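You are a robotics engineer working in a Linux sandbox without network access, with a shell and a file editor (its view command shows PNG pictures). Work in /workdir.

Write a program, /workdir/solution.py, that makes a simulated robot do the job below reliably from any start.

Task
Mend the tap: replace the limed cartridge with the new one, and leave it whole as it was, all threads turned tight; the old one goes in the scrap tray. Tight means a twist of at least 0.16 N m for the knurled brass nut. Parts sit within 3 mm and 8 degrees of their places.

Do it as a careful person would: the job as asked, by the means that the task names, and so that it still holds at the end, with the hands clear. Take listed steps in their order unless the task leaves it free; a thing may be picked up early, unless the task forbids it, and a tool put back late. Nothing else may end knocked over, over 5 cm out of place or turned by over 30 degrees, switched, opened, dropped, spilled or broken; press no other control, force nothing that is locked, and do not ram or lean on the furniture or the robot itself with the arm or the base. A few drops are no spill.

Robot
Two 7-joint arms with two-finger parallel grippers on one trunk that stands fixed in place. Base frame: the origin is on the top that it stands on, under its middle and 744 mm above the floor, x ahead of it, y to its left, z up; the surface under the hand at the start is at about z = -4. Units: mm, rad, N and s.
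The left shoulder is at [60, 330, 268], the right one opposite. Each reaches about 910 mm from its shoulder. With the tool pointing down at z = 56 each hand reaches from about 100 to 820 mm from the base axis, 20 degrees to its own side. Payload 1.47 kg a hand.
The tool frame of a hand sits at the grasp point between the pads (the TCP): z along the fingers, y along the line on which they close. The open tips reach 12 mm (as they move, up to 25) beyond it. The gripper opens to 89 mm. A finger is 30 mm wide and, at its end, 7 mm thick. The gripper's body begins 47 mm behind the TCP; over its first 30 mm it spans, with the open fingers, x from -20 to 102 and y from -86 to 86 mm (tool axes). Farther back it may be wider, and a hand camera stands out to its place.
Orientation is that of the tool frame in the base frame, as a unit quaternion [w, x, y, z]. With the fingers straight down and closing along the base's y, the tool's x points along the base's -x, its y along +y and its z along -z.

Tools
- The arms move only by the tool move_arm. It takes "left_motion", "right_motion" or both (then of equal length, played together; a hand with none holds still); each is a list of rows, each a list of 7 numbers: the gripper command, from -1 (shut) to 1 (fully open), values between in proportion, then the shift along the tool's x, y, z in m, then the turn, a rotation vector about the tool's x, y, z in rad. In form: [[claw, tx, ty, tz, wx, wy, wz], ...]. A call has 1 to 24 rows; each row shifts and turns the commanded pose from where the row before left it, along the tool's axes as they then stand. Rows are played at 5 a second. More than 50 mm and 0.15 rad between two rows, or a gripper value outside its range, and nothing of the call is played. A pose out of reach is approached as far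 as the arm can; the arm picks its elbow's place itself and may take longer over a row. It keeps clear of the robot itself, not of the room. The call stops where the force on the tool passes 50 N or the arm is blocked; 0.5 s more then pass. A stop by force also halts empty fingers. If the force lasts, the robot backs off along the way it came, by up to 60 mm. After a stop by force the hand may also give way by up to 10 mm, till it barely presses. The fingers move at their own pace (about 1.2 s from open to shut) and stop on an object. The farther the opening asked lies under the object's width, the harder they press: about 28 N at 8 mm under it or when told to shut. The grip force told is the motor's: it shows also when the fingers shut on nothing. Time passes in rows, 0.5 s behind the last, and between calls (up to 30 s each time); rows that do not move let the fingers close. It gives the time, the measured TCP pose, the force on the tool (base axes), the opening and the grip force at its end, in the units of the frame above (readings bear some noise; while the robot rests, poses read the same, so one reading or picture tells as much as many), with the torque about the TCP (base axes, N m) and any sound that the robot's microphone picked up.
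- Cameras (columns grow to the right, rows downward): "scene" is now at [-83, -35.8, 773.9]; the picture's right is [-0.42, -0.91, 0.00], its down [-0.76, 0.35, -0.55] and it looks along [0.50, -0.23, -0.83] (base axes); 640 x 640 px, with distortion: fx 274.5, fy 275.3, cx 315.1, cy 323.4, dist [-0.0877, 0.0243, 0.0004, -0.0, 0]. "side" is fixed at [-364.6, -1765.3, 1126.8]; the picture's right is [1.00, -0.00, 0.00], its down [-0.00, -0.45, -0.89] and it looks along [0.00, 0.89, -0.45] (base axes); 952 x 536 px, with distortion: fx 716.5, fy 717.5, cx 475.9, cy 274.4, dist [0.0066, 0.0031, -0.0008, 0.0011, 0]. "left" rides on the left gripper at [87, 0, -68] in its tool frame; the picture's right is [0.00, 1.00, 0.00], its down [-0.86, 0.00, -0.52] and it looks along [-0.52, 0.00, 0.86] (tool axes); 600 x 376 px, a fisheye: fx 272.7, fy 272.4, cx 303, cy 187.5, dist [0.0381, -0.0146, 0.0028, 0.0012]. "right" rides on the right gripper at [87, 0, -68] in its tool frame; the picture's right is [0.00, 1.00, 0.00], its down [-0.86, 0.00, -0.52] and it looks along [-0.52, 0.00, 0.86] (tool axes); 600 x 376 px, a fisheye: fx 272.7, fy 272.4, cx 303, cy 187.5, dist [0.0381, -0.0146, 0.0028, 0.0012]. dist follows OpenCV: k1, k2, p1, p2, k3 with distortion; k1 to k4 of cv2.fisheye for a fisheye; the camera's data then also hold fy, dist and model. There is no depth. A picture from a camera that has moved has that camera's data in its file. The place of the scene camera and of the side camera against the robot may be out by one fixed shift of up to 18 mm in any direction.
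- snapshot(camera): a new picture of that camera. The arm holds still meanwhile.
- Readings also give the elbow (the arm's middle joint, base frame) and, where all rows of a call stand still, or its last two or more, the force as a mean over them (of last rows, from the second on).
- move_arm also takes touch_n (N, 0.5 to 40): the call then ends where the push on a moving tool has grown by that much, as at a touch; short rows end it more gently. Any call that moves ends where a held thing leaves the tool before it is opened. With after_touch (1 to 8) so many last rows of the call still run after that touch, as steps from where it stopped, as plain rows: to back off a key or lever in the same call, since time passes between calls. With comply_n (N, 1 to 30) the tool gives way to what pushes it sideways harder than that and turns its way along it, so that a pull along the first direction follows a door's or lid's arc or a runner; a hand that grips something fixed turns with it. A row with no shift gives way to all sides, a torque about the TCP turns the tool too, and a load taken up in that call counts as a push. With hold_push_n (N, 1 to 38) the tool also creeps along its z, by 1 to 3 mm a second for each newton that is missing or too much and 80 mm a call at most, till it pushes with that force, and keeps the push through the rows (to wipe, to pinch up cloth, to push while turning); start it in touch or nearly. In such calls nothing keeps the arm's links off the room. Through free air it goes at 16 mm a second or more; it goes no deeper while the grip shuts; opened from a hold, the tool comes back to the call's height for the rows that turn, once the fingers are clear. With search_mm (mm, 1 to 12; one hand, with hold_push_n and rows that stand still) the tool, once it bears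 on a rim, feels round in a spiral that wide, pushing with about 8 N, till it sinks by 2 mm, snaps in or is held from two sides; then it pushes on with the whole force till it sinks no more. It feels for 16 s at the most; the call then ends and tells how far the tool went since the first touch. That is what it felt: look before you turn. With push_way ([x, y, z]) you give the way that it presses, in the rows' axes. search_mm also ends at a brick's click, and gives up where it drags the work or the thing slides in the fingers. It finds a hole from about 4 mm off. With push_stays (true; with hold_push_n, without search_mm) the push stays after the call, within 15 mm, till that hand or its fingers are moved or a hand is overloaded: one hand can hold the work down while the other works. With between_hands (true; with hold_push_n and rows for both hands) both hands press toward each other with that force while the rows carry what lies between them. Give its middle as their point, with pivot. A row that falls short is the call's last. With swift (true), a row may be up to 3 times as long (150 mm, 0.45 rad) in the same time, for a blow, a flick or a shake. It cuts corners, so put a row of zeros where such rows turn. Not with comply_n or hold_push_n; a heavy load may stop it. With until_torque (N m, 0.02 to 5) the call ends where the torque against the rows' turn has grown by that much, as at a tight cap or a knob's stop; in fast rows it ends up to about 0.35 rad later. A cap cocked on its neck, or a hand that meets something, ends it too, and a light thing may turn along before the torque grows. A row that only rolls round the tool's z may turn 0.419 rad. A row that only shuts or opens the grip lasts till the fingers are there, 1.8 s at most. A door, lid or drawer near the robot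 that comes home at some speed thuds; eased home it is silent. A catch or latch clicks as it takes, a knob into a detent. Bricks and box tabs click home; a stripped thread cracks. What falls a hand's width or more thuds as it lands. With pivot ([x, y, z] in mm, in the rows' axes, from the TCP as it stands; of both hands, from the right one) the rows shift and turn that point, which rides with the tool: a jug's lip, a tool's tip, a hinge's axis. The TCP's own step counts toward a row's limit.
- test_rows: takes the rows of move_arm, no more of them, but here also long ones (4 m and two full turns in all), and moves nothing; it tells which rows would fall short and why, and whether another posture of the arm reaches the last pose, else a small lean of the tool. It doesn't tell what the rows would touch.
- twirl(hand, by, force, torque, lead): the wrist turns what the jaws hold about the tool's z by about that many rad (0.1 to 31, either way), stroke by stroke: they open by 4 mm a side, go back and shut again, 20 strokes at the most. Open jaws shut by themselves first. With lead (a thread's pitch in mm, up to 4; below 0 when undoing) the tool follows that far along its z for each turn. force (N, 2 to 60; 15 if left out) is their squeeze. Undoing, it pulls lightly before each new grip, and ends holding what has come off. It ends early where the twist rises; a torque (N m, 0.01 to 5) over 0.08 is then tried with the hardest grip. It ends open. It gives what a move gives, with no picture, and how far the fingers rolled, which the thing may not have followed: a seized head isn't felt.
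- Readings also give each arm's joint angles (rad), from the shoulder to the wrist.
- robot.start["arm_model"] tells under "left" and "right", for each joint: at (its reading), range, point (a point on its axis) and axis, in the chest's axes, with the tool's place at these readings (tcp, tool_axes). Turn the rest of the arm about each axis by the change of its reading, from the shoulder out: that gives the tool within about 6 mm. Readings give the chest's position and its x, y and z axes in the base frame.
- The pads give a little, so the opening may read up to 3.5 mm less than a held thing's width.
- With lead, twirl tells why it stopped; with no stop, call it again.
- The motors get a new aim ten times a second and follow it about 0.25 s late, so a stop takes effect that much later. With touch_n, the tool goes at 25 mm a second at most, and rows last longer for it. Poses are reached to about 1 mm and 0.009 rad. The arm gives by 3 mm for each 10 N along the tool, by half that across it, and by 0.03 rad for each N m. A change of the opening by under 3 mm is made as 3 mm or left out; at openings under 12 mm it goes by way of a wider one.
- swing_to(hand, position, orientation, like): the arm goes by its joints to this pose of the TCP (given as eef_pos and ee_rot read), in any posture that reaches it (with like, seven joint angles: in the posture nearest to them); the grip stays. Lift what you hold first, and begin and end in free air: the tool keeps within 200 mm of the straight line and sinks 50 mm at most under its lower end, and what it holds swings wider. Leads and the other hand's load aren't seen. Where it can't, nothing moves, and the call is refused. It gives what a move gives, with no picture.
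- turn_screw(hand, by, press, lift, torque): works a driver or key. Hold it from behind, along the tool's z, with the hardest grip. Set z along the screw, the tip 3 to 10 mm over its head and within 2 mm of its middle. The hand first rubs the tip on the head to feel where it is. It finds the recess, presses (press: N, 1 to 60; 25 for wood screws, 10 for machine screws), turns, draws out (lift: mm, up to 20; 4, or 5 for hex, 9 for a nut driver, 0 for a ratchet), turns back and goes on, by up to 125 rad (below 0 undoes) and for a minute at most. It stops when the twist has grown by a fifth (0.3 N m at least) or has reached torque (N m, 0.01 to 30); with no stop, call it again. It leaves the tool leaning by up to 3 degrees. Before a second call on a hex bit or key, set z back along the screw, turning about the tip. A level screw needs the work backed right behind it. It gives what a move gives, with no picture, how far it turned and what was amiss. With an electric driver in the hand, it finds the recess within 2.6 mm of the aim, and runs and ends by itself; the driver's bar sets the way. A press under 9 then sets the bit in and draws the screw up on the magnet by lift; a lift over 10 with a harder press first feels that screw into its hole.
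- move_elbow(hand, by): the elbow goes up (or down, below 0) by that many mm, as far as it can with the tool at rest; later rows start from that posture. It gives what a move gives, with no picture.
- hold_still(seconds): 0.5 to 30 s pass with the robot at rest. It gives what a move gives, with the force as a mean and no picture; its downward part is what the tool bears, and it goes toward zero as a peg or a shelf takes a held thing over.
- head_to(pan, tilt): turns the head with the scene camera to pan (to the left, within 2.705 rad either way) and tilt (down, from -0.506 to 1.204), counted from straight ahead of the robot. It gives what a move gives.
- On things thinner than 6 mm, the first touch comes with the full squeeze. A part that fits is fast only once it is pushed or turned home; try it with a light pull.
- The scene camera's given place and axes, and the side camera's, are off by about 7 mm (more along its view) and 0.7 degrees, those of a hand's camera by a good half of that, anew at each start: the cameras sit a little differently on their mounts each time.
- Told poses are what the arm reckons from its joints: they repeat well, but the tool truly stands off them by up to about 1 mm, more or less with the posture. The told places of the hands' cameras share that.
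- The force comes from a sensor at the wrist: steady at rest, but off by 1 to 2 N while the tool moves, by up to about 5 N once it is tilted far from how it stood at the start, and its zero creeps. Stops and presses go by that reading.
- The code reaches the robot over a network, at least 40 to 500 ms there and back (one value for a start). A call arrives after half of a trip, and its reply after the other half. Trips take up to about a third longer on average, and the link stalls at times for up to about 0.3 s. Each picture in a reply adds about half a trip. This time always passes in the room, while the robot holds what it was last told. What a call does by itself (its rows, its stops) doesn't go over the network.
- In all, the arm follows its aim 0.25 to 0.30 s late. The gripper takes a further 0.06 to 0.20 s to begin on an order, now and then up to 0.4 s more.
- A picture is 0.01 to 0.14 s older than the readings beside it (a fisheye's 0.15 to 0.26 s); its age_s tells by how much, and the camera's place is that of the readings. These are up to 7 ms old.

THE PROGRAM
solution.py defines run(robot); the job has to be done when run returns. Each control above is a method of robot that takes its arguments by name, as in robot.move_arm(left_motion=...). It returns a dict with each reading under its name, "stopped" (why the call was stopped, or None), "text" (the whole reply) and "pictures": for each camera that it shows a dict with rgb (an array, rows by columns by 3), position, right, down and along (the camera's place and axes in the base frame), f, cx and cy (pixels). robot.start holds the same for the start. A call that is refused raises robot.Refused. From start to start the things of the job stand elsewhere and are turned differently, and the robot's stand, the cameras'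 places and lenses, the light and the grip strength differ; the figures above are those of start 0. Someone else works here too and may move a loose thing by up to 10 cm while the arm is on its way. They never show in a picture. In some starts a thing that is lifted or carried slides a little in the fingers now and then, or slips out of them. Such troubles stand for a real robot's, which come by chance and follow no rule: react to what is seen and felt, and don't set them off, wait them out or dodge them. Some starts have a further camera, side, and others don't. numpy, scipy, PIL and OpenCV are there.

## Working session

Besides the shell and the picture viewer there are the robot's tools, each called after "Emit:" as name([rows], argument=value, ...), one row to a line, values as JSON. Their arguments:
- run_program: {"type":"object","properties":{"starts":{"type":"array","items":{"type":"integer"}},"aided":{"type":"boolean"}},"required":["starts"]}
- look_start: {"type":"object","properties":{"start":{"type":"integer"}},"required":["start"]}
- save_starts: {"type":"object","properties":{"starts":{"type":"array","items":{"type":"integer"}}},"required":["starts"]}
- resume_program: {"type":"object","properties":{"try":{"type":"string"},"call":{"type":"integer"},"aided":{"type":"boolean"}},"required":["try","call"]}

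Start 0 reads:
time: 0.0
left_eef_pos: [462.7, -12.8, 322.3]
left_ee_rot: [0.0, -0.001, 1.0, 0.0]
left_wrist_force: [0.0, -0.1, 0.1]
left_moment: [0.02, 0.0, 0.0]
left_grip_width: 88.7
left_grip_force: 0.1
left_joint angles: [0.497, 0.178, 0.234, 1.559, -0.042, 1.41, -2.407]
left_elbow: [144.0, 271.2, 547.0]
right_eef_pos: [396.3, -488.1, 367.8]
right_ee_rot: [0.0, 0.001, 1.0, 0.001]
right_wrist_force: [0.0, 0.0, 0.0]
right_moment: [0.0, 0.0, 0.0]
right_grip_width: 88.7
right_grip_force: 0.0
right_joint angles: [-1.087, -0.414, 0.501, 1.986, 0.195, 1.524, 2.512]
right_elbow: [47.1, -250.9, 554.9]
chest position: [-0.0, 0.0, 268.1]
chest axes: [[1.0, -0.0001, 0.0], [0.0001, 1.0, 0.0], [0.0, 0.0, 1.0]]
head pan, tilt: [-0.436, 0.988]
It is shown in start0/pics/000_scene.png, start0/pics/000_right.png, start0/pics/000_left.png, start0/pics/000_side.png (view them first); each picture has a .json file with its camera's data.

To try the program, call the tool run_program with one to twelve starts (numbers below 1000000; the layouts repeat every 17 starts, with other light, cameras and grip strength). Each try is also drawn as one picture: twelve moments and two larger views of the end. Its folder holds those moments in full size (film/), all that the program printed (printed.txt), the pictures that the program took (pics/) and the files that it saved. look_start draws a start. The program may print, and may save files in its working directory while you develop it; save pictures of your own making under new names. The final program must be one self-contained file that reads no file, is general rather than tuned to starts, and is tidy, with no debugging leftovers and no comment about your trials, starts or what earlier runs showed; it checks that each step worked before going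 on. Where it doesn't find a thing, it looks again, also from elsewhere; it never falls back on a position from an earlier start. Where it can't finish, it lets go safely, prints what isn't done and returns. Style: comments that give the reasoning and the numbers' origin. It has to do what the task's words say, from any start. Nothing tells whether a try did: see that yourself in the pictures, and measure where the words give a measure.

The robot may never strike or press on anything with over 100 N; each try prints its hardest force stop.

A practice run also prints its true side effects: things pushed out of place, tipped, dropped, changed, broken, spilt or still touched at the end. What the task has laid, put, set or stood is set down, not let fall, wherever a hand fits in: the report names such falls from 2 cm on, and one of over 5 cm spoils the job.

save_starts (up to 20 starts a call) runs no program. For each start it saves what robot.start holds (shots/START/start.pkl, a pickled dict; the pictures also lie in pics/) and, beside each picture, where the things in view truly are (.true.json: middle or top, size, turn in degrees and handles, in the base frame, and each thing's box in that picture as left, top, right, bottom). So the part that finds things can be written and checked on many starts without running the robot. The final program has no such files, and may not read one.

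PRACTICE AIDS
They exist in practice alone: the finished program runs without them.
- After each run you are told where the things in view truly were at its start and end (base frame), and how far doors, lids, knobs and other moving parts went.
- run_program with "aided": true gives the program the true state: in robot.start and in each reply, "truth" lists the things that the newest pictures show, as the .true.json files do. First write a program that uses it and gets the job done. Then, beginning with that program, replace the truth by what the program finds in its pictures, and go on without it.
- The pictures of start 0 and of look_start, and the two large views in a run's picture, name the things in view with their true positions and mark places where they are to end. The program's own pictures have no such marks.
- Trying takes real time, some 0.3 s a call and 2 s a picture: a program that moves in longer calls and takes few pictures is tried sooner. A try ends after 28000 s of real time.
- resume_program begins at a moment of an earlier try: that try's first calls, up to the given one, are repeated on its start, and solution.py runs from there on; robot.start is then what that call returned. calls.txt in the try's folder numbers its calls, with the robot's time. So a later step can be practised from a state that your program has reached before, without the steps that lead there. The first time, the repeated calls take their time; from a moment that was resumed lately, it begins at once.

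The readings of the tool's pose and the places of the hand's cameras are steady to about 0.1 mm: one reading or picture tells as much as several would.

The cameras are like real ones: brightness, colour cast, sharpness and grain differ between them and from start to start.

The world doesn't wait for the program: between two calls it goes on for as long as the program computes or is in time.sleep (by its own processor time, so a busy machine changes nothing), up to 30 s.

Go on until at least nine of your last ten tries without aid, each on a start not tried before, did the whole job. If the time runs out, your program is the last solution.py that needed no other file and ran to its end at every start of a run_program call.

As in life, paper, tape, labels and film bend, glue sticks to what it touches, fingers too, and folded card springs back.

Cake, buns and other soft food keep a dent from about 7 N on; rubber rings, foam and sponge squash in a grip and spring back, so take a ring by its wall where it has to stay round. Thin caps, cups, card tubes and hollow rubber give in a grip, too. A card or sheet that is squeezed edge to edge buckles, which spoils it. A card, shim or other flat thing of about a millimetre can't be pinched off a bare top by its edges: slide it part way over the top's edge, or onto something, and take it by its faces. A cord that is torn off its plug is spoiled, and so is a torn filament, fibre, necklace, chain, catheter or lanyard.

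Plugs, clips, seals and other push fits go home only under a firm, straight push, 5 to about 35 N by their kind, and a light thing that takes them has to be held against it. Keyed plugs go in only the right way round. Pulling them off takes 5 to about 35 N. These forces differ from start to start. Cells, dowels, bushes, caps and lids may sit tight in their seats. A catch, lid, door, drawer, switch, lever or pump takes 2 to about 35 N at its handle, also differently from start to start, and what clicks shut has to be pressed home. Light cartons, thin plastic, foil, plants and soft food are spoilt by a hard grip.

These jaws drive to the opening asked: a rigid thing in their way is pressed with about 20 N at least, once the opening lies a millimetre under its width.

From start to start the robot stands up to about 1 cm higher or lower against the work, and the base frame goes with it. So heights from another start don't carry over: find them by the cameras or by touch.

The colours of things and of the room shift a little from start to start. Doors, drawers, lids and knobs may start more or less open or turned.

```bash
cd /workdir; ls -laR . | head -50; cat start0/pics/*.json
```

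```text
.:
total 16
drwxr-xr-x  4 agent agent 4096 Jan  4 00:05 .
drwxr-xr-x 22 root  root  4096 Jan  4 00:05 ..
drwxr-xr-x  2 agent agent 4096 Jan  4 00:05 pics
drwxr-xr-x  3 agent agent 4096 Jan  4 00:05 start0

./pics:
total 8
drwxr-xr-x 2 agent agent 4096 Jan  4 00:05 .
drwxr-xr-x 4 agent agent 4096 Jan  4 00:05 ..

./start0:
total 12
drwxr-xr-x 3 agent agent 4096 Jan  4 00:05 .
drwxr-xr-x 4 agent agent 4096 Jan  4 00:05 ..
drwxr-xr-x 2 agent agent 4096 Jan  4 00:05 pics

./start0/pics:
total 1996
drwxr-xr-x 2 agent agent   4096 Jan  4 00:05 .
drwxr-xr-x 3 agent agent   4096 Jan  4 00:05 ..
-rw-r--r-- 1 agent agent    268 Jan  1  1970 000_left.json
-rw-r--r-- 1 agent agent 334392 Jan  1  1970 000_left.png
-rw-r--r-- 1 agent agent    270 Jan  1  1970 000_right.json
-rw-r--r-- 1 agent agent 326567 Jan  1  1970 000_right.png
-rw-r--r-- 1 agent agent    272 Jan  1  1970 000_scene.json
-rw-r--r-- 1 agent agent 634174 Jan  1  1970 000_scene.png
-rw-r--r-- 1 agent agent    274 Jan  1  1970 000_side.json
-rw-r--r-- 1 agent agent 719433 Jan  1  1970 000_side.png
{"position": [376.1, -13.1, 390.5], "right": [-0.001, 1.0, -0.0018], "down": [0.8546, 0.0018, 0.5193], "along": [0.5193, -0.001, -0.8546], "f": 272.7, "cx": 303.0, "cy": 187.5, "fy": 272.4, "dist": [0.0381, -0.0146, 0.0028, 0.0012], "model": "fisheye", "age_s": 0.154}{"position": [309.9, -487.8, 433.9], "right": [0.0019, 1.0, 0.0007], "down": [0.8547, -0.0019, 0.5192], "along": [0.5192, -0.0003, -0.8547], "f": 272.7, "cx": 303.0, "cy": 187.5, "fy": 272.4, "dist": [0.0381, -0.0146, 0.0028, 0.0012], "model": "fisheye", "age_s": 0.215}{"position": [-83.0, -35.8, 773.9], "right": [-0.4221, -0.9065, 0.0], "down": [-0.7564, 0.3522, -0.5512], "along": [0.4997, -0.2327, -0.8344], "f": 274.5, "cx": 315.1, "cy": 323.4, "fy": 275.3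, "dist": [-0.0877, 0.0243, 0.0004, -0.0, 0], "model": "radial", "age_s": 0.044}{"position": [-364.6, -1765.3, 1126.8], "right": [1.0, -0.0005, 0.0], "down": [-0.0002, -0.4515, -0.8922], "along": [0.0005, 0.8922, -0.4515], "f": 716.5, "cx": 475.9, "cy": 274.4, "fy": 717.5, "dist": [0.0066, 0.0031, -0.0008, 0.0011, 0], "model": "radial", "age_s": 0.091}
```

View /workdir/start0/pics/000_scene.png

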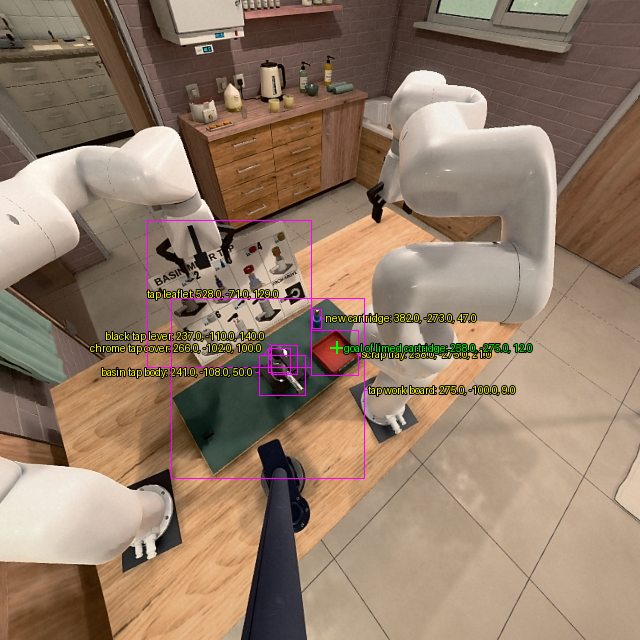

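View /workdir/start0/pics/000_right.png

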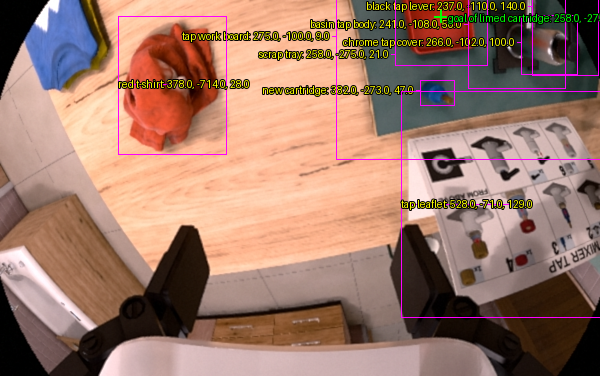

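View /workdir/start0/pics/000_left.png

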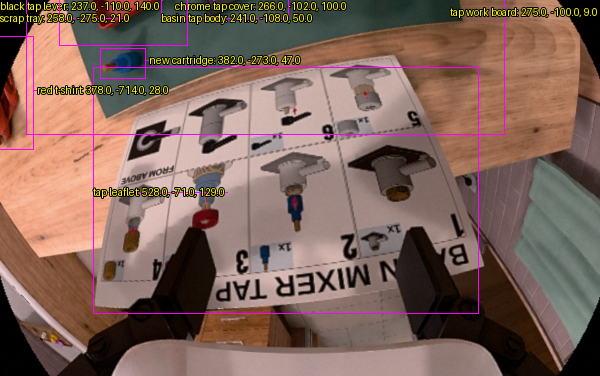

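View /workdir/start0/pics/000_side.png

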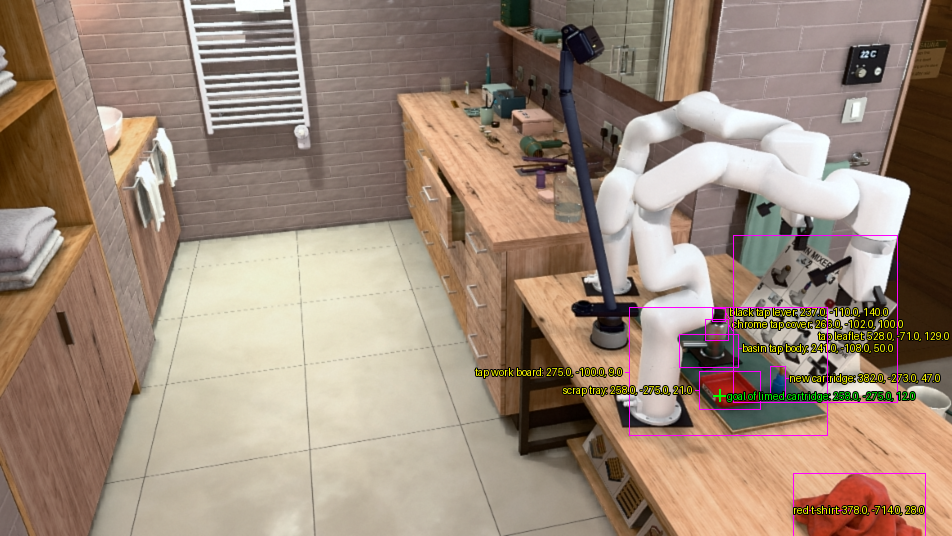

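Emit:
save_starts(starts=[0,1,2,3,4,5,6,7,8,9,10,11,12,13,14,15,16])

```text
shots/0: start.pkl, pics/000_scene.true.json, pics/000_right.true.json, pics/000_left.true.json, pics/000_side.true.json
shots/1: start.pkl, pics/000_scene.true.json, pics/000_right.true.json, pics/000_left.true.json, pics/000_side.true.json
shots/2: start.pkl, pics/000_scene.true.json, pics/000_right.true.json, pics/000_left.true.json, pics/000_side.true.json
shots/3: start.pkl, pics/000_scene.true.json, pics/000_right.true.json, pics/000_left.true.json, pics/000_side.true.json
shots/4: start.pkl, pics/000_scene.true.json, pics/000_right.true.json, pics/000_left.true.json, pics/000_side.true.json
shots/5: start.pkl, pics/000_scene.true.json, pics/000_right.true.json, pics/000_left.true.json, pics/000_side.true.json
shots/6: start.pkl, pics/000_scene.true.json, pics/000_right.true.json, pics/000_left.true.json, pics/000_side.true.json
shots/7: start.pkl, pics/000_scene.true.json, pics/000_right.true.json, pics/000_left.true.json, pics/000_side.true.json
shots/8: start.pkl, pics/000_scene.true.json, pics/000_right.true.json, pics/000_left.true.json, pics/000_side.true.json
shots/9: start.pkl, pics/000_scene.true.json, pics/000_right.true.json, pics/000_left.true.json, pics/000_side.true.json
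shots/10: start.pkl, pics/000_scene.true.json, pics/000_right.true.json, pics/000_left.true.json, pics/000_side.true.json
shots/11: start.pkl, pics/000_scene.true.json, pics/000_right.true.json, pics/000_left.true.json, pics/000_side.true.json
shots/12: start.pkl, pics/000_scene.true.json, pics/000_right.true.json, pics/000_left.true.json, pics/000_side.true.json
shots/13: start.pkl, pics/000_scene.true.json, pics/000_right.true.json, pics/000_left.true.json, pics/000_side.true.json
shots/14: start.pkl, pics/000_scene.true.json, pics/000_right.true.json, pics/000_left.true.json, pics/000_side.true.json
shots/15: start.pkl, pics/000_scene.true.json, pics/000_right.true.json, pics/000_left.true.json, pics/000_side.true.json
shots/16: start.pkl, pics/000_scene.true.json, pics/000_right.true.json, pics/000_left.true.json, pics/000_side.true.json
```

```bash
cd /workdir; ls -R shots | head -40; ls pics | head; cat shots/0/*/*.true.json shots/0/*.true.json; nproc; free -g; python3 -c "import cv2,scipy,numpy;print(cv2.__version__,scipy.__version__,numpy.__version__)"; pip list 2>/dev/null
```

```text
shots:
0
1
10
11
12
13
14
15
16
2
3
4
5
6
7
8
9

shots/0:
pics
start.pkl

shots/0/pics:
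000_left.json
000_left.png
000_left.true.json
000_right.json
000_right.png
000_right.true.json
000_scene.json
000_scene.png
000_scene.true.json
000_side.json
000_side.png
000_side.true.json

shots/1:
pics
start.pkl
{"time_s": 0.0, "things": [{"name": "new cartridge", "centre": [382.0, -273.0, 47.0], "size": [30.0, 30.0, 78.0], "yaw": 80.0, "tilt": 0, "foot_top_z": [8.0, 87.0], "box": [100, 48, 145, 78]}, {"name": "chrome tap cover", "centre": [266.0, -102.0, 100.0], "size": [56.0, 56.0, 44.0], "yaw": -76.0, "tilt": 0, "foot_top_z": [78.0, 122.0], "box": [175, -87, 254, -18]}, {"name": "black tap lever", "centre": [237.0, -110.0, 140.0], "size": [32.0, 91.0, 25.0], "yaw": -76.0, "tilt": 0, "foot_top_z": [128.0, 153.0], "box": [141, -128, 243, -32]}, {"name": "scrap tray", "top": [258.0, -275.0, 12.0], "size": [100.0, 100.0], "yaw": -76.0}, {"name": "tap leaflet", "centre": [528.0, -71.0, 129.0], "size": [420.0, 193.0, 265.0], "yaw": -78.0, "tilt": 0, "foot_top_z": [-4.0, 261.0], "box": [93, 67, 478, 313]}, {"name": "basin tap body", "centre": [241.0, -108.0, 50.0], "size": [100.0, 150.0, 84.0], "yaw": -76.0, "tilt": 0, "foot_top_z": [8.0, 92.0], "box": [161, -120, 288, 18]}, {"name": "tap work board", "centre": [275.0, -100.0, 9.0], "size": [600.0, 260.0, 26.0], "yaw": -76.0, "tilt": 0, "foot_top_z": [-4.0, 22.0], "box": [26, -115, 504, 134]}, {"name": "red t-shirt", "centre": [378.0, -714.0, 28.0], "corners": [[267.0, -690.0, 0.0], [452.0, -817.0, 4.0], [484.0, -733.0, -2.0], [285.0, -635.0, 0.0]], "top_z": 107.0, "own_corners": [[302.0, -738.0, -3.0], [370.0, -712.0, -3.0], [449.0, -797.0, -3.0], [305.0, -653.0, -3.0]], "lies_open": 0.21, "neck": [464.0, -715.0, 1.0], "box": [-15, 36, 33, 149]}, {"name": "scrap tray", "centre": [258.0, -275.0, 21.0], "size": [110.0, 110.0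, 25.0], "yaw": -76.0, "tilt": 0, "foot_top_z": [8.0, 33.0], "box": [59, -79, 187, 45]}]}{"time_s": 0.0, "things": [{"name": "new cartridge", "centre": [382.0, -273.0, 47.0], "size": [30.0, 30.0, 78.0], "yaw": 80.0, "tilt": 0, "foot_top_z": [8.0, 87.0], "box": [420, 80, 454, 105]}, {"name": "chrome tap cover", "centre": [266.0, -102.0, 100.0], "size": [56.0, 56.0, 44.0], "yaw": -76.0, "tilt": 0, "foot_top_z": [78.0, 122.0], "box": [521, 15, 577, 74]}, {"name": "black tap lever", "centre": [237.0, -110.0, 140.0], "size": [32.0, 91.0, 25.0], "yaw": -76.0, "tilt": 0, "foot_top_z": [128.0, 153.0], "box": [532, -21, 598, 75]}, {"name": "scrap tray", "top": [258.0, -275.0, 12.0], "size": [100.0, 100.0], "yaw": -76.0}, {"name": "tap leaflet", "centre": [528.0, -71.0, 129.0], "size": [420.0, 193.0, 265.0], "yaw": -78.0, "tilt": 0, "foot_top_z": [-4.0, 261.0], "box": [401, 91, 620, 317]}, {"name": "basin tap body", "centre": [241.0, -108.0, 50.0], "size": [100.0, 150.0, 84.0], "yaw": -76.0, "tilt": 0, "foot_top_z": [8.0, 92.0], "box": [468, -39, 565, 88]}, {"name": "tap work board", "centre": [275.0, -100.0, 9.0], "size": [600.0, 260.0, 26.0], "yaw": -76.0, "tilt": 0, "foot_top_z": [-4.0, 22.0], "box": [336, -92, 622, 159]}, {"name": "red t-shirt", "centre": [378.0, -714.0, 28.0], "corners": [[267.0, -690.0, 0.0], [452.0, -817.0, 4.0], [484.0, -733.0, -2.0], [285.0, -635.0, 0.0]], "top_z": 107.0, "own_corners": [[302.0, -738.0, -3.0], [370.0, -712.0, -3.0], [449.0, -797.0, -3.0], [305.0, -653.0, -3.0]], "lies_open": 0.21, "neck": [464.0, -715.0, 1.0], "box": [118, 16, 226, 154]}, {"name": "scrap tray", "centre": [258.0, -275.0, 21.0], "size": [110.0, 110.0, 25.0], "yaw": -76.0, "tilt": 0, "foot_top_z": [8.0, 33.0], "box": [395, -34, 487, 65]}]}{"time_s": 0.0, "things": [{"name":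 "new cartridge", "centre": [382.0, -273.0, 47.0], "size": [30.0, 30.0, 78.0], "yaw": 80.0, "tilt": 0, "foot_top_z": [8.0, 87.0], "box": [312, 309, 321, 328]}, {"name": "chrome tap cover", "centre": [266.0, -102.0, 100.0], "size": [56.0, 56.0, 44.0], "yaw": -76.0, "tilt": 0, "foot_top_z": [78.0, 122.0], "box": [268, 348, 290, 372]}, {"name": "black tap lever", "centre": [237.0, -110.0, 140.0], "size": [32.0, 91.0, 25.0], "yaw": -76.0, "tilt": 0, "foot_top_z": [128.0, 153.0], "box": [271, 345, 297, 374]}, {"name": "scrap tray", "top": [258.0, -275.0, 12.0], "size": [100.0, 100.0], "yaw": -76.0}, {"name": "tap leaflet", "centre": [528.0, -71.0, 129.0], "size": [420.0, 193.0, 265.0], "yaw": -78.0, "tilt": 0, "foot_top_z": [-4.0, 261.0], "box": [147, 220, 311, 367]}, {"name": "basin tap body", "centre": [241.0, -108.0, 50.0], "size": [100.0, 150.0, 84.0], "yaw": -76.0, "tilt": 0, "foot_top_z": [8.0, 92.0], "box": [259, 355, 305, 395]}, {"name": "tap work board", "centre": [275.0, -100.0, 9.0], "size": [600.0, 260.0, 26.0], "yaw": -76.0, "tilt": 0, "foot_top_z": [-4.0, 22.0], "box": [171, 298, 364, 478]}, {"name": "red t-shirt", "centre": [378.0, -714.0, 28.0], "corners": [[267.0, -690.0, 0.0], [452.0, -817.0, 4.0], [484.0, -733.0, -2.0], [285.0, -635.0, 0.0]], "top_z": 107.0, "own_corners": [[302.0, -738.0, -3.0], [370.0, -712.0, -3.0], [449.0, -797.0, -3.0], [305.0, -653.0, -3.0]], "lies_open": 0.21, "neck": [464.0, -715.0, 1.0]}, {"name": "scrap tray", "centre": [258.0, -275.0, 21.0], "size": [110.0, 110.0, 25.0], "yaw": -76.0, "tilt": 0, "foot_top_z": [8.0, 33.0], "box": [311, 330, 358, 375]}]}{"time_s": 0.0, "things": [{"name": "new cartridge", "centre": [382.0, -273.0, 47.0], "size": [30.0, 30.0, 78.0], "yaw": 80.0, "tilt": 0, "foot_top_z": [8.0, 87.0], "box": [770, 366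, 785, 396]}, {"name": "chrome tap cover", "centre": [266.0, -102.0, 100.0], "size": [56.0, 56.0, 44.0], "yaw": -76.0, "tilt": 0, "foot_top_z": [78.0, 122.0], "box": [705, 319, 728, 340]}, {"name": "black tap lever", "centre": [237.0, -110.0, 140.0], "size": [32.0, 91.0, 25.0], "yaw": -76.0, "tilt": 0, "foot_top_z": [128.0, 153.0], "box": [712, 308, 725, 321]}, {"name": "scrap tray", "top": [258.0, -275.0, 12.0], "size": [100.0, 100.0], "yaw": -76.0}, {"name": "tap leaflet", "centre": [528.0, -71.0, 129.0], "size": [420.0, 193.0, 265.0], "yaw": -78.0, "tilt": 0, "foot_top_z": [-4.0, 261.0], "box": [733, 235, 897, 402]}, {"name": "basin tap body", "centre": [241.0, -108.0, 50.0], "size": [100.0, 150.0, 84.0], "yaw": -76.0, "tilt": 0, "foot_top_z": [8.0, 92.0], "box": [679, 334, 738, 367]}, {"name": "tap work board", "centre": [275.0, -100.0, 9.0], "size": [600.0, 260.0, 26.0], "yaw": -76.0, "tilt": 0, "foot_top_z": [-4.0, 22.0], "box": [629, 307, 827, 435]}, {"name": "red t-shirt", "centre": [378.0, -714.0, 28.0], "corners": [[267.0, -690.0, 0.0], [452.0, -817.0, 4.0], [484.0, -733.0, -2.0], [285.0, -635.0, 0.0]], "top_z": 107.0, "own_corners": [[302.0, -738.0, -3.0], [370.0, -712.0, -3.0], [449.0, -797.0, -3.0], [305.0, -653.0, -3.0]], "lies_open": 0.21, "neck": [464.0, -715.0, 1.0], "box": [793, 473, 925, 550]}, {"name": "scrap tray", "centre": [258.0, -275.0, 21.0], "size": [110.0, 110.0, 25.0], "yaw": -76.0, "tilt": 0, "foot_top_z": [8.0, 33.0], "box": [699, 371, 760, 409]}]}2
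               total        used        free      shared  buff/cache   available
Mem:               3           0           3           0           0           3
Swap:              0           0           0
4.12.0 1.16.1 2.3.5cat: 'shots/0/*.true.json': No such file or directory
```

```bash
cd /workdir; cat > dump.py <<'E'
import json,glob,pickle,numpy as np
for s in range(17):
    th={}
    for f in sorted(glob.glob(f'shots/{s}/pics/*.true.json')):
        for t in json.load(open(f))['things']:
            if 'centre' in t: th[t['name']]=t
    st=pickle.load(open(f'shots/{s}/start.pkl','rb'))
    print('==',s,st['left_eef_pos'],st['right_eef_pos'],st['head pan, tilt'],list(st['pictures']), st['chest position'])
    for n,t in sorted(th.items()):
        print('   ',n,t['centre'],t.get('size'),t.get('yaw'),t.get('tilt'),t.get('foot_top_z'))
st=pickle.load(open(f'shots/0/start.pkl','rb'))
for k,v in st.items():
    if k!='pictures': print(k,v)
print({k:v for k,v in st['pictures']['left'].items() if k!='rgb'})
E
python3 dump.py
```

```text
== 0 [462.7, -12.8, 322.3] [396.3, -488.1, 367.8] [-0.436, 0.988] ['scene', 'right', 'left', 'side'] [-0.0, 0.0, 268.1]
    basin tap body [241.0, -108.0, 50.0] [100.0, 150.0, 84.0] -76.0 0 [8.0, 92.0]
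    black tap lever [237.0, -110.0, 140.0] [32.0, 91.0, 25.0] -76.0 0 [128.0, 153.0]
    chrome tap cover [266.0, -102.0, 100.0] [56.0, 56.0, 44.0] -76.0 0 [78.0, 122.0]
    new cartridge [382.0, -273.0, 47.0] [30.0, 30.0, 78.0] 80.0 0 [8.0, 87.0]
    red t-shirt [378.0, -714.0, 28.0] None None None None
    scrap tray [258.0, -275.0, 21.0] [110.0, 110.0, 25.0] -76.0 0 [8.0, 33.0]
    tap leaflet [528.0, -71.0, 129.0] [420.0, 193.0, 265.0] -78.0 0 [-4.0, 261.0]
    tap work board [275.0, -100.0, 9.0] [600.0, 260.0, 26.0] -76.0 0 [-4.0, 22.0]
== 1 [316.6, -48.5, 395.7] [391.9, -418.7, 403.9] [-0.372, 1.028] ['scene', 'right', 'left', 'side'] [-0.0, -0.2, 268.0]
    basin tap body [225.0, -158.0, 50.0] [100.0, 150.0, 84.0] -80.0 0 [8.0, 92.0]
    black tap lever [220.0, -159.0, 141.0] [32.0, 91.0, 25.0] -80.0 0 [128.0, 153.0]
    chrome tap cover [249.0, -154.0, 101.0] [56.0, 56.0, 44.0] -80.0 0 [78.0, 123.0]
    new cartridge [391.0, -274.0, 48.0] [30.0, 30.0, 78.0] -57.0 0 [8.0, 87.0]
    scrap tray [283.0, -296.0, 21.0] [110.0, 110.0, 25.0] -89.0 0 [8.0, 33.0]
    tap leaflet [542.0, -179.0, 129.0] [420.0, 193.0, 265.0] -74.0 0 [-4.0, 262.0]
    tap work board [259.0, -152.0, 9.0] [600.0, 260.0, 26.0] -80.0 0 [-4.0, 22.0]
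== 2 [505.3, -11.0, 308.1] [403.6, -497.7, 314.3] [-0.424, 0.829] ['scene', 'right', 'left', 'side'] [-0.1, 0.1, 267.9]
    basin tap body [256.0, -138.0, 48.0] [100.0, 150.0, 84.0] -78.0 0 [6.0, 90.0]
    black tap lever [252.0, -139.0, 138.0] [32.0, 91.0, 25.0] -78.0 0 [126.0, 151.0]
    chrome tap cover [281.0, -133.0, 98.0] [56.0, 56.0, 44.0] -78.0 0 [76.0, 120.0]
    limed cartridge [281.0, -133.0, 105.0] [30.0, 30.0, 78.0] -78.0 0 [66.0, 144.0]
    new cartridge [388.0, -277.0, 45.0] [30.0, 30.0, 78.0] -34.0 0 [6.0, 84.0]
    red t-shirt [366.0, -749.0, 26.0] None None None None
    scrap tray [265.0, -304.0, 18.0] [110.0, 110.0, 25.0] -78.0 0 [6.0, 31.0]
    tap leaflet [525.0, 27.0, 126.0] [420.0, 193.0, 265.0] -78.0 0 [-6.0, 259.0]
    tap work board [290.0, -131.0, 7.0] [600.0, 260.0, 26.0] -78.0 0 [-6.0, 20.0]
== 3 [388.6, 386.0, 334.2] [391.5, 10.1, 397.5] [0.312, 1.044] ['scene', 'right', 'left', 'side'] [-0.0, -0.1, 268.0]
    basin tap body [389.0, 196.0, 50.0] [100.0, 150.0, 84.0] -145.0 0 [8.0, 92.0]
    black tap lever [386.0, 199.0, 140.0] [32.0, 91.0, 25.0] -145.0 0 [127.0, 152.0]
    chrome tap cover [403.0, 175.0, 100.0] [56.0, 56.0, 44.0] -145.0 0 [78.0, 122.0]
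    new cartridge [410.0, 58.0, 47.0] [30.0, 30.0, 78.0] 126.0 0 [8.0, 86.0]
    scrap tray [239.0, 122.0, 20.0] [110.0, 110.0, 25.0] -145.0 0 [8.0, 33.0]
    tap leaflet [603.0, -20.0, 128.0] [420.0, 193.0, 265.0] -142.0 0 [-4.0, 261.0]
    tap work board [409.0, 167.0, 9.0] [600.0, 260.0, 26.0] -145.0 0 [-4.0, 22.0]
== 4 [367.3, 134.4, 411.2] [321.3, -223.7, 380.5] [-0.082, 1.063] ['scene', 'right', 'left', 'side'] [0.0, 0.0, 268.2]
    basin tap body [271.0, -22.0, 50.0] [100.0, 150.0, 84.0] -80.0 0 [8.0, 92.0]
    black tap lever [267.0, -23.0, 140.0] [32.0, 91.0, 25.0] -80.0 0 [128.0, 153.0]
    chrome tap cover [296.0, -18.0, 100.0] [56.0, 56.0, 44.0] -80.0 0 [78.0, 123.0]
    new cartridge [384.0, 1.0, 47.0] [30.0, 30.0, 78.0] -158.0 0 [8.0, 87.0]
    scrap tray [288.0, -159.0, 21.0] [110.0, 110.0, 25.0] 2.0 0 [8.0, 33.0]
    tap leaflet [574.0, 65.0, 129.0] [420.0, 193.0, 265.0] -82.0 0 [-4.0, 261.0]
    tap work board [306.0, -16.0, 9.0] [600.0, 260.0, 26.0] -80.0 0 [-4.0, 22.0]
== 5 [374.5, 115.2, 350.8] [331.4, -208.7, 362.7] [-0.183, 1.004] ['scene', 'right', 'left', 'side'] [0.1, 0.1, 268.0]
    basin tap body [228.0, -14.0, 52.0] [100.0, 150.0, 84.0] -58.0 0 [10.0, 94.0]
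    black tap lever [224.0, -16.0, 142.0] [32.0, 91.0, 25.0] -58.0 0 [129.0, 154.0]
    chrome tap cover [249.0, -1.0, 102.0] [56.0, 56.0, 44.0] -58.0 0 [80.0, 124.0]
    new cartridge [402.0, -18.0, 49.0] [30.0, 30.0, 78.0] -74.0 0 [10.0, 88.0]
    scrap tray [294.0, -167.0, 22.0] [110.0, 110.0, 25.0] -58.0 0 [10.0, 35.0]
    tap leaflet [515.0, 124.0, 130.0] [420.0, 193.0, 265.0] -61.0 0 [-2.0, 263.0]
    tap work board [258.0, 5.0, 11.0] [600.0, 260.0, 26.0] -58.0 0 [-2.0, 24.0]
== 6 [353.7, 409.7, 390.7] [390.3, -30.0, 311.9] [0.255, 1.101] ['scene', 'right', 'left', 'side'] [0.1, 0.1, 267.9]
    basin tap body [354.0, 184.0, 46.0] [100.0, 150.0, 84.0] -149.0 0 [4.0, 88.0]
    black tap lever [352.0, 188.0, 136.0] [32.0, 91.0, 25.0] -149.0 0 [124.0, 149.0]
    chrome tap cover [367.0, 163.0, 96.0] [56.0, 56.0, 44.0] -149.0 0 [74.0, 118.0]
    new cartridge [418.0, 70.0, 43.0] [30.0, 30.0, 78.0] -25.0 0 [4.0, 82.0]
    scrap tray [198.0, 79.0, 16.0] [110.0, 110.0, 25.0] -177.0 0 [4.0, 29.0]
    tap leaflet [538.0, -74.0, 125.0] [420.0, 193.0, 265.0] -144.0 0 [-8.0, 257.0]
    tap work board [372.0, 154.0, 5.0] [600.0, 260.0, 26.0] -149.0 0 [-8.0, 18.0]
== 7 [348.6, 177.7, 355.9] [459.0, -214.5, 311.6] [0.127, 0.841] ['scene', 'right', 'left', 'side'] [0.1, -0.0, 268.0]
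    basin tap body [533.0, -1.0, 49.0] [100.0, 150.0, 84.0] 3.0 0 [7.0, 91.0]
    black tap lever [534.0, -5.0, 139.0] [32.0, 91.0, 25.0] 3.0 0 [127.0, 152.0]
    chrome tap cover [532.0, 24.0, 99.0] [56.0, 56.0, 44.0] 3.0 0 [77.0, 121.0]
    new cartridge [627.0, 165.0, 46.0] [30.0, 30.0, 78.0] 12.0 0 [7.0, 85.0]
    scrap tray [699.0, -18.0, 19.0] [110.0, 110.0, 25.0] 3.0 0 [7.0, 32.0]
    tap leaflet [594.0, 323.0, 128.0] [420.0, 193.0, 265.0] 5.0 0 [-5.0, 260.0]
    tap work board [532.0, 34.0, 8.0] [600.0, 260.0, 26.0] 3.0 0 [-5.0, 21.0]
== 8 [318.7, -32.7, 369.5] [343.5, -459.2, 341.8] [-0.674, 1.005] ['scene', 'right', 'left', 'side'] [0.0, -0.2, 268.0]
    basin tap body [244.0, -191.0, 50.0] [100.0, 150.0, 84.0] -91.0 0 [8.0, 92.0]
    black tap lever [239.0, -191.0, 140.0] [32.0, 91.0, 25.0] -91.0 0 [127.0, 152.0]
    chrome tap cover [268.0, -191.0, 100.0] [56.0, 56.0, 44.0] -91.0 0 [78.0, 122.0]
    new cartridge [390.0, -303.0, 47.0] [30.0, 30.0, 78.0] -137.0 0 [8.0, 86.0]
    scrap tray [216.0, -355.0, 20.0] [110.0, 110.0, 25.0] -91.0 0 [8.0, 33.0]
    tap leaflet [572.0, -84.0, 128.0] [420.0, 193.0, 265.0] -92.0 0 [-4.0, 261.0]
    tap work board [278.0, -191.0, 9.0] [600.0, 260.0, 26.0] -91.0 0 [-4.0, 22.0]
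== 9 [385.9, 379.2, 371.4] [318.8, -31.0, 385.1] [0.148, 1.026] ['scene', 'right', 'left', 'side'] [0.1, 0.1, 268.0]
    basin tap body [411.0, 213.0, 46.0] [100.0, 150.0, 84.0] -147.0 0 [4.0, 88.0]
    black tap lever [409.0, 217.0, 136.0] [32.0, 91.0, 25.0] -147.0 0 [123.0, 148.0]
    chrome tap cover [425.0, 193.0, 96.0] [56.0, 56.0, 44.0] -147.0 0 [74.0, 118.0]
    new cartridge [425.0, 31.0, 43.0] [30.0, 30.0, 78.0] -111.0 0 [4.0, 82.0]
    scrap tray [288.0, 171.0, 16.0] [110.0, 110.0, 25.0] 114.0 0 [4.0, 29.0]
    tap leaflet [534.0, -89.0, 124.0] [420.0, 193.0, 265.0] -149.0 0 [-8.0, 257.0]
    tap work board [430.0, 184.0, 5.0] [600.0, 260.0, 26.0] -147.0 0 [-8.0, 18.0]
== 10 [391.4, 4.9, 408.2] [392.8, -369.3, 329.8] [-0.269, 1.094] ['scene', 'right', 'left', 'side'] [-0.1, 0.1, 268.0]
    basin tap body [208.0, -95.0, 50.0] [100.0, 150.0, 84.0] -86.0 0 [8.0, 92.0]
    black tap lever [203.0, -95.0, 140.0] [32.0, 91.0, 25.0] -86.0 0 [128.0, 153.0]
    chrome tap cover [233.0, -93.0, 100.0] [56.0, 56.0, 44.0] -86.0 0 [78.0, 122.0]
    new cartridge [321.0, -57.0, 47.0] [30.0, 30.0, 78.0] 17.0 0 [8.0, 86.0]
    scrap tray [259.0, -255.0, 20.0] [110.0, 110.0, 25.0] -88.0 0 [8.0, 33.0]
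    tap leaflet [532.0, -151.0, 129.0] [420.0, 193.0, 265.0] -83.0 0 [-4.0, 261.0]
    tap work board [242.0, -93.0, 9.0] [600.0, 260.0, 26.0] -86.0 0 [-4.0, 22.0]
== 11 [384.3, 74.2, 367.7] [303.7, -247.7, 405.7] [-0.187, 1.054] ['scene', 'right', 'left', 'side'] [0.0, 0.0, 267.9]
    basin tap body [264.0, -38.0, 49.0] [100.0, 150.0, 84.0] -82.0 0 [7.0, 91.0]
    black tap lever [259.0, -38.0, 140.0] [32.0, 91.0, 25.0] -82.0 0 [127.0, 152.0]
    chrome tap cover [288.0, -34.0, 99.0] [56.0, 56.0, 44.0] -82.0 0 [77.0, 122.0]
    new cartridge [404.0, -210.0, 46.0] [30.0, 30.0, 78.0] -160.0 0 [7.0, 86.0]
    scrap tray [260.0, -205.0, 20.0] [110.0, 110.0, 25.0] -82.0 0 [7.0, 32.0]
    tap leaflet [565.0, 73.0, 128.0] [420.0, 193.0, 265.0] -87.0 0 [-5.0, 261.0]
    tap work board [298.0, -33.0, 8.0] [600.0, 260.0, 26.0] -82.0 0 [-5.0, 21.0]
== 12 [387.6, -59.4, 306.5] [361.4, -473.3, 377.2] [-0.316, 1.031] ['scene', 'right', 'left', 'side'] [-0.3, -0.0, 268.1]
    basin tap body [278.0, -125.0, 51.0] [100.0, 150.0, 84.0] -98.0 0 [9.0, 93.0]
    black tap lever [274.0, -124.0, 141.0] [32.0, 91.0, 25.0] -98.0 0 [129.0, 154.0]
    chrome tap cover [303.0, -128.0, 101.0] [56.0, 56.0, 44.0] -98.0 0 [79.0, 123.0]
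    new cartridge [431.0, -216.0, 48.0] [30.0, 30.0, 78.0] 82.0 0 [9.0, 87.0]
    scrap tray [230.0, -285.0, 21.0] [110.0, 110.0, 25.0] -98.0 0 [9.0, 34.0]
    tap leaflet [581.0, -181.0, 129.0] [420.0, 193.0, 265.0] -95.0 0 [-3.0, 262.0]
    tap work board [313.0, -130.0, 10.0] [600.0, 260.0, 26.0] -98.0 0 [-3.0, 23.0]
== 13 [319.2, -24.7, 407.1] [458.1, -470.3, 387.1] [-0.332, 1.073] ['scene', 'right', 'left', 'side'] [-0.1, 0.0, 267.9]
    basin tap body [233.0, -86.0, 45.0] [100.0, 150.0, 84.0] -85.0 0 [3.0, 87.0]
    black tap lever [228.0, -87.0, 136.0] [32.0, 91.0, 25.0] -85.0 0 [123.0, 148.0]
    chrome tap cover [257.0, -84.0, 96.0] [56.0, 56.0, 44.0] -85.0 0 [73.0, 118.0]
    new cartridge [345.0, -184.0, 43.0] [30.0, 30.0, 78.0] 82.0 0 [3.0, 82.0]
    tap leaflet [540.0, -80.0, 124.0] [420.0, 193.0, 265.0] -88.0 0 [-9.0, 257.0]
    tap work board [267.0, -84.0, 4.0] [600.0, 260.0, 26.0] -85.0 0 [-9.0, 17.0]
== 14 [432.2, 481.8, 386.9] [463.2, 9.6, 347.3] [0.126, 1.08] ['scene', 'right', 'left', 'side'] [0.1, 0.0, 268.0]
    basin tap body [361.0, 186.0, 49.0] [100.0, 150.0, 84.0] -137.0 0 [7.0, 91.0]
    black tap lever [357.0, 189.0, 139.0] [32.0, 91.0, 25.0] -137.0 0 [126.0, 151.0]
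    chrome tap cover [377.0, 167.0, 99.0] [56.0, 56.0, 44.0] -137.0 0 [77.0, 121.0]
    new cartridge [368.0, 18.0, 46.0] [30.0, 30.0, 78.0] 176.0 0 [7.0, 85.0]
    scrap tray [251.0, 66.0, 19.0] [110.0, 110.0, 25.0] -10.0 0 [7.0, 32.0]
    tap leaflet [553.0, -47.0, 127.0] [420.0, 193.0, 265.0] -140.0 0 [-5.0, 260.0]
    tap work board [384.0, 160.0, 8.0] [600.0, 260.0, 26.0] -137.0 0 [-5.0, 21.0]
== 15 [349.3, 449.5, 401.8] [391.8, -3.9, 390.3] [0.293, 1.007] ['scene', 'right', 'left', 'side'] [0.0, -0.1, 267.9]
    basin tap body [399.0, 219.0, 51.0] [100.0, 150.0, 84.0] -140.0 0 [9.0, 93.0]
    black tap lever [396.0, 223.0, 141.0] [32.0, 91.0, 25.0] -140.0 0 [129.0, 154.0]
    chrome tap cover [415.0, 200.0, 101.0] [56.0, 56.0, 44.0] -140.0 0 [79.0, 123.0]
    new cartridge [509.0, 227.0, 48.0] [30.0, 30.0, 78.0] -102.0 0 [9.0, 87.0]
    scrap tray [256.0, 133.0, 21.0] [110.0, 110.0, 25.0] -140.0 0 [9.0, 34.0]
    tap leaflet [533.0, -46.0, 130.0] [420.0, 193.0, 265.0] -143.0 0 [-3.0, 262.0]
    tap work board [422.0, 192.0, 10.0] [600.0, 260.0, 26.0] -140.0 0 [-3.0, 23.0]
== 16 [316.5, -51.3, 397.5] [369.5, -523.7, 338.0] [-0.41, 1.082] ['scene', 'right', 'left', 'side'] [0.1, 0.1, 268.0]
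    basin tap body [222.0, -83.0, 50.0] [100.0, 150.0, 84.0] -89.0 0 [8.0, 92.0]
    black tap lever [217.0, -83.0, 141.0] [32.0, 91.0, 25.0] -89.0 0 [128.0, 153.0]
    chrome tap cover [247.0, -83.0, 100.0] [56.0, 56.0, 44.0] -89.0 0 [78.0, 123.0]
    limed cartridge [247.0, -83.0, 107.0] [30.0, 30.0, 78.0] -89.0 0 [68.0, 147.0]
    new cartridge [323.0, -279.0, 47.0] [30.0, 30.0, 78.0] -176.0 0 [8.0, 87.0]
    red t-shirt [217.0, -704.0, 28.0] None None None None
    scrap tray [212.0, -233.0, 21.0] [110.0, 110.0, 25.0] -55.0 0 [8.0, 33.0]
    tap leaflet [526.0, -190.0, 129.0] [420.0, 193.0, 265.0] -89.0 0 [-4.0, 262.0]
    tap work board [257.0, -82.0, 9.0] [600.0, 260.0, 26.0] -89.0 0 [-4.0, 22.0]
stopped None
text time: 0.0
left_eef_pos: [462.7, -12.8, 322.3]
left_ee_rot: [0.0, -0.001, 1.0, 0.0]
left_wrist_force: [0.0, -0.1, 0.1]
left_moment: [0.02, 0.0, 0.0]
left_grip_width: 88.7
left_grip_force: 0.1
left_joint angles: [0.497, 0.178, 0.234, 1.559, -0.042, 1.41, -2.407]
left_elbow: [144.0, 271.2, 547.0]
right_eef_pos: [396.3, -488.1, 367.8]
right_ee_rot: [0.0, 0.001, 1.0, 0.001]
right_wrist_force: [0.0, 0.0, 0.0]
right_moment: [0.0, 0.0, 0.0]
right_grip_width: 88.7
right_grip_force: 0.0
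right_joint angles: [-1.087, -0.414, 0.501, 1.986, 0.195, 1.524, 2.512]
right_elbow: [47.1, -250.9, 554.9]
chest position: [-0.0, 0.0, 268.1]
chest axes: [[1.0, -0.0001, 0.0], [0.0001, 1.0, 0.0], [0.0, 0.0, 1.0]]
head pan, tilt: [-0.436, 0.988]
time 0.0
left_eef_pos [462.7, -12.8, 322.3]
left_ee_rot [0.0, -0.001, 1.0, 0.0]
left_wrist_force [0.0, -0.1, 0.1]
left_moment [0.02, 0.0, 0.0]
left_grip_width 88.7
left_grip_force 0.1
left_joint angles [0.497, 0.178, 0.234, 1.559, -0.042, 1.41, -2.407]
left_elbow [144.0, 271.2, 547.0]
right_eef_pos [396.3, -488.1, 367.8]
right_ee_rot [0.0, 0.001, 1.0, 0.001]
right_wrist_force [0.0, 0.0, 0.0]
right_moment [0.0, 0.0, 0.0]
right_grip_width 88.7
right_grip_force 0.0
right_joint angles [-1.087, -0.414, 0.501, 1.986, 0.195, 1.524, 2.512]
right_elbow [47.1, -250.9, 554.9]
chest position [-0.0, 0.0, 268.1]
chest axes [[1.0, -0.0001, 0.0], [0.0001, 1.0, 0.0], [0.0, 0.0, 1.0]]
head pan, tilt [-0.436, 0.988]
arm_model {'left': {'at': [0.49672, 0.17802, 0.23422, 1.55806, -0.04154, 1.40953, -2.40611], 'range': [[-3.05433, 3.05433], [-2.02458, 2.05949], [-3.05433, 3.05433], [-0.05236, 3.15905], [-3.05433, 3.05433], [-1.65806, 3.10669], [-3.05433, 3.05433]], 'point': [[60.0, 330.0, 0.0], [60.0, 330.0, 0.0], [105.6, 305.3, 288.4], [144.0, 270.6, 279.4], [406.4, 38.2, 301.1], [406.4, 38.2, 301.1], [462.8, -12.8, 204.1]], 'axis': [[0.0, 0.0, -1.0], [0.4766, 0.8791, 0.0], [-0.1557, 0.0844, -0.9842], [0.6644, 0.7462, -0.0411], [-0.7329, 0.6613, 0.1598], [0.6699, 0.7424, -0.0001], [-0.0006, 0.0006, 1.0]], 'slides': [False, False, False, False, False, False, False], 'tcp': [462.9, -12.9, 54.3], 'tool_axes': [[-1.0, -0.0014, -0.0006], [-0.0014, 1.0, -0.0006], [0.0006, -0.0006, -1.0]]}, 'right': {'at': [-1.08786, -0.41294, 0.50143, 1.98601, 0.19618, 1.5242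, 2.51135], 'range': [[-3.05433, 3.05433], [-2.02458, 2.05949], [-3.05433, 3.05433], [-0.05236, 3.15905], [-3.05433, 3.05433], [-1.65806, 3.10669], [-3.05433, 3.05433]], 'point': [[60.0, -330.0, 0.0], [60.0, -330.0, 0.0], [5.4, -225.9, 268.4], [47.3, -251.5, 286.9], [335.1, -443.6, 346.6], [335.1, -443.6, 346.6], [396.5, -488.3, 249.5]], 'axis': [[0.0, 0.0, 1.0], [0.8857, 0.4643, 0.0], [-0.1864, 0.3555, 0.9159], [0.5722, 0.7971, -0.1929], [0.806, -0.59, -0.0474], [0.5907, 0.8069, 0.0018], [0.0004, 0.0019, -1.0]], 'slides': [False, False, False, False, False, False, False], 'tcp': [396.6, -488.0, 99.7], 'tool_axes': [[-1.0, 0.0018, -0.0004], [0.0018, 1.0, 0.0019], [0.0004, 0.0019, -1.0]]}}
{'position': array([376.1, -13.1, 390.5]), 'right': array([-0.001 ,  1.    , -0.0018]), 'down': array([0.8546, 0.0018, 0.5193]), 'along': array([ 0.5193, -0.001 , -0.8546]), 'f': 272.7, 'cx': 303.0, 'cy': 187.5, 'fy': 272.4, 'dist': array([ 0.0381, -0.0146,  0.0028,  0.0012]), 'model': 'fisheye', 'age_s': 0.154}
```

```bash
cd /workdir; python3 -c "
import cv2,numpy as np
ims=[cv2.imread(f'shots/{s}/pics/000_scene.png') for s in range(17)]
print([i.shape for i in ims])
ims=[cv2.resize(i,(640,640)) for i in ims]
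cv2.imwrite('/tmp/a.png',np.vstack([np.hstack(ims[r*3:r*3+3]) for r in range(3)]))
cv2.imwrite('/tmp/b.png',np.vstack([np.hstack((ims+[ims[0]])[9+r*3:9+r*3+3]) for r in range(3)]))
"
```

```text
[(640, 640, 3), (640, 640, 3), (640, 640, 3), (640, 640, 3), (640, 640, 3), (640, 640, 3), (640, 640, 3), (640, 640, 3), (640, 640, 3), (640, 640, 3), (640, 640, 3), (640, 640, 3), (640, 640, 3), (640, 640, 3), (640, 640, 3), (640, 640, 3), (640, 640, 3)]
```

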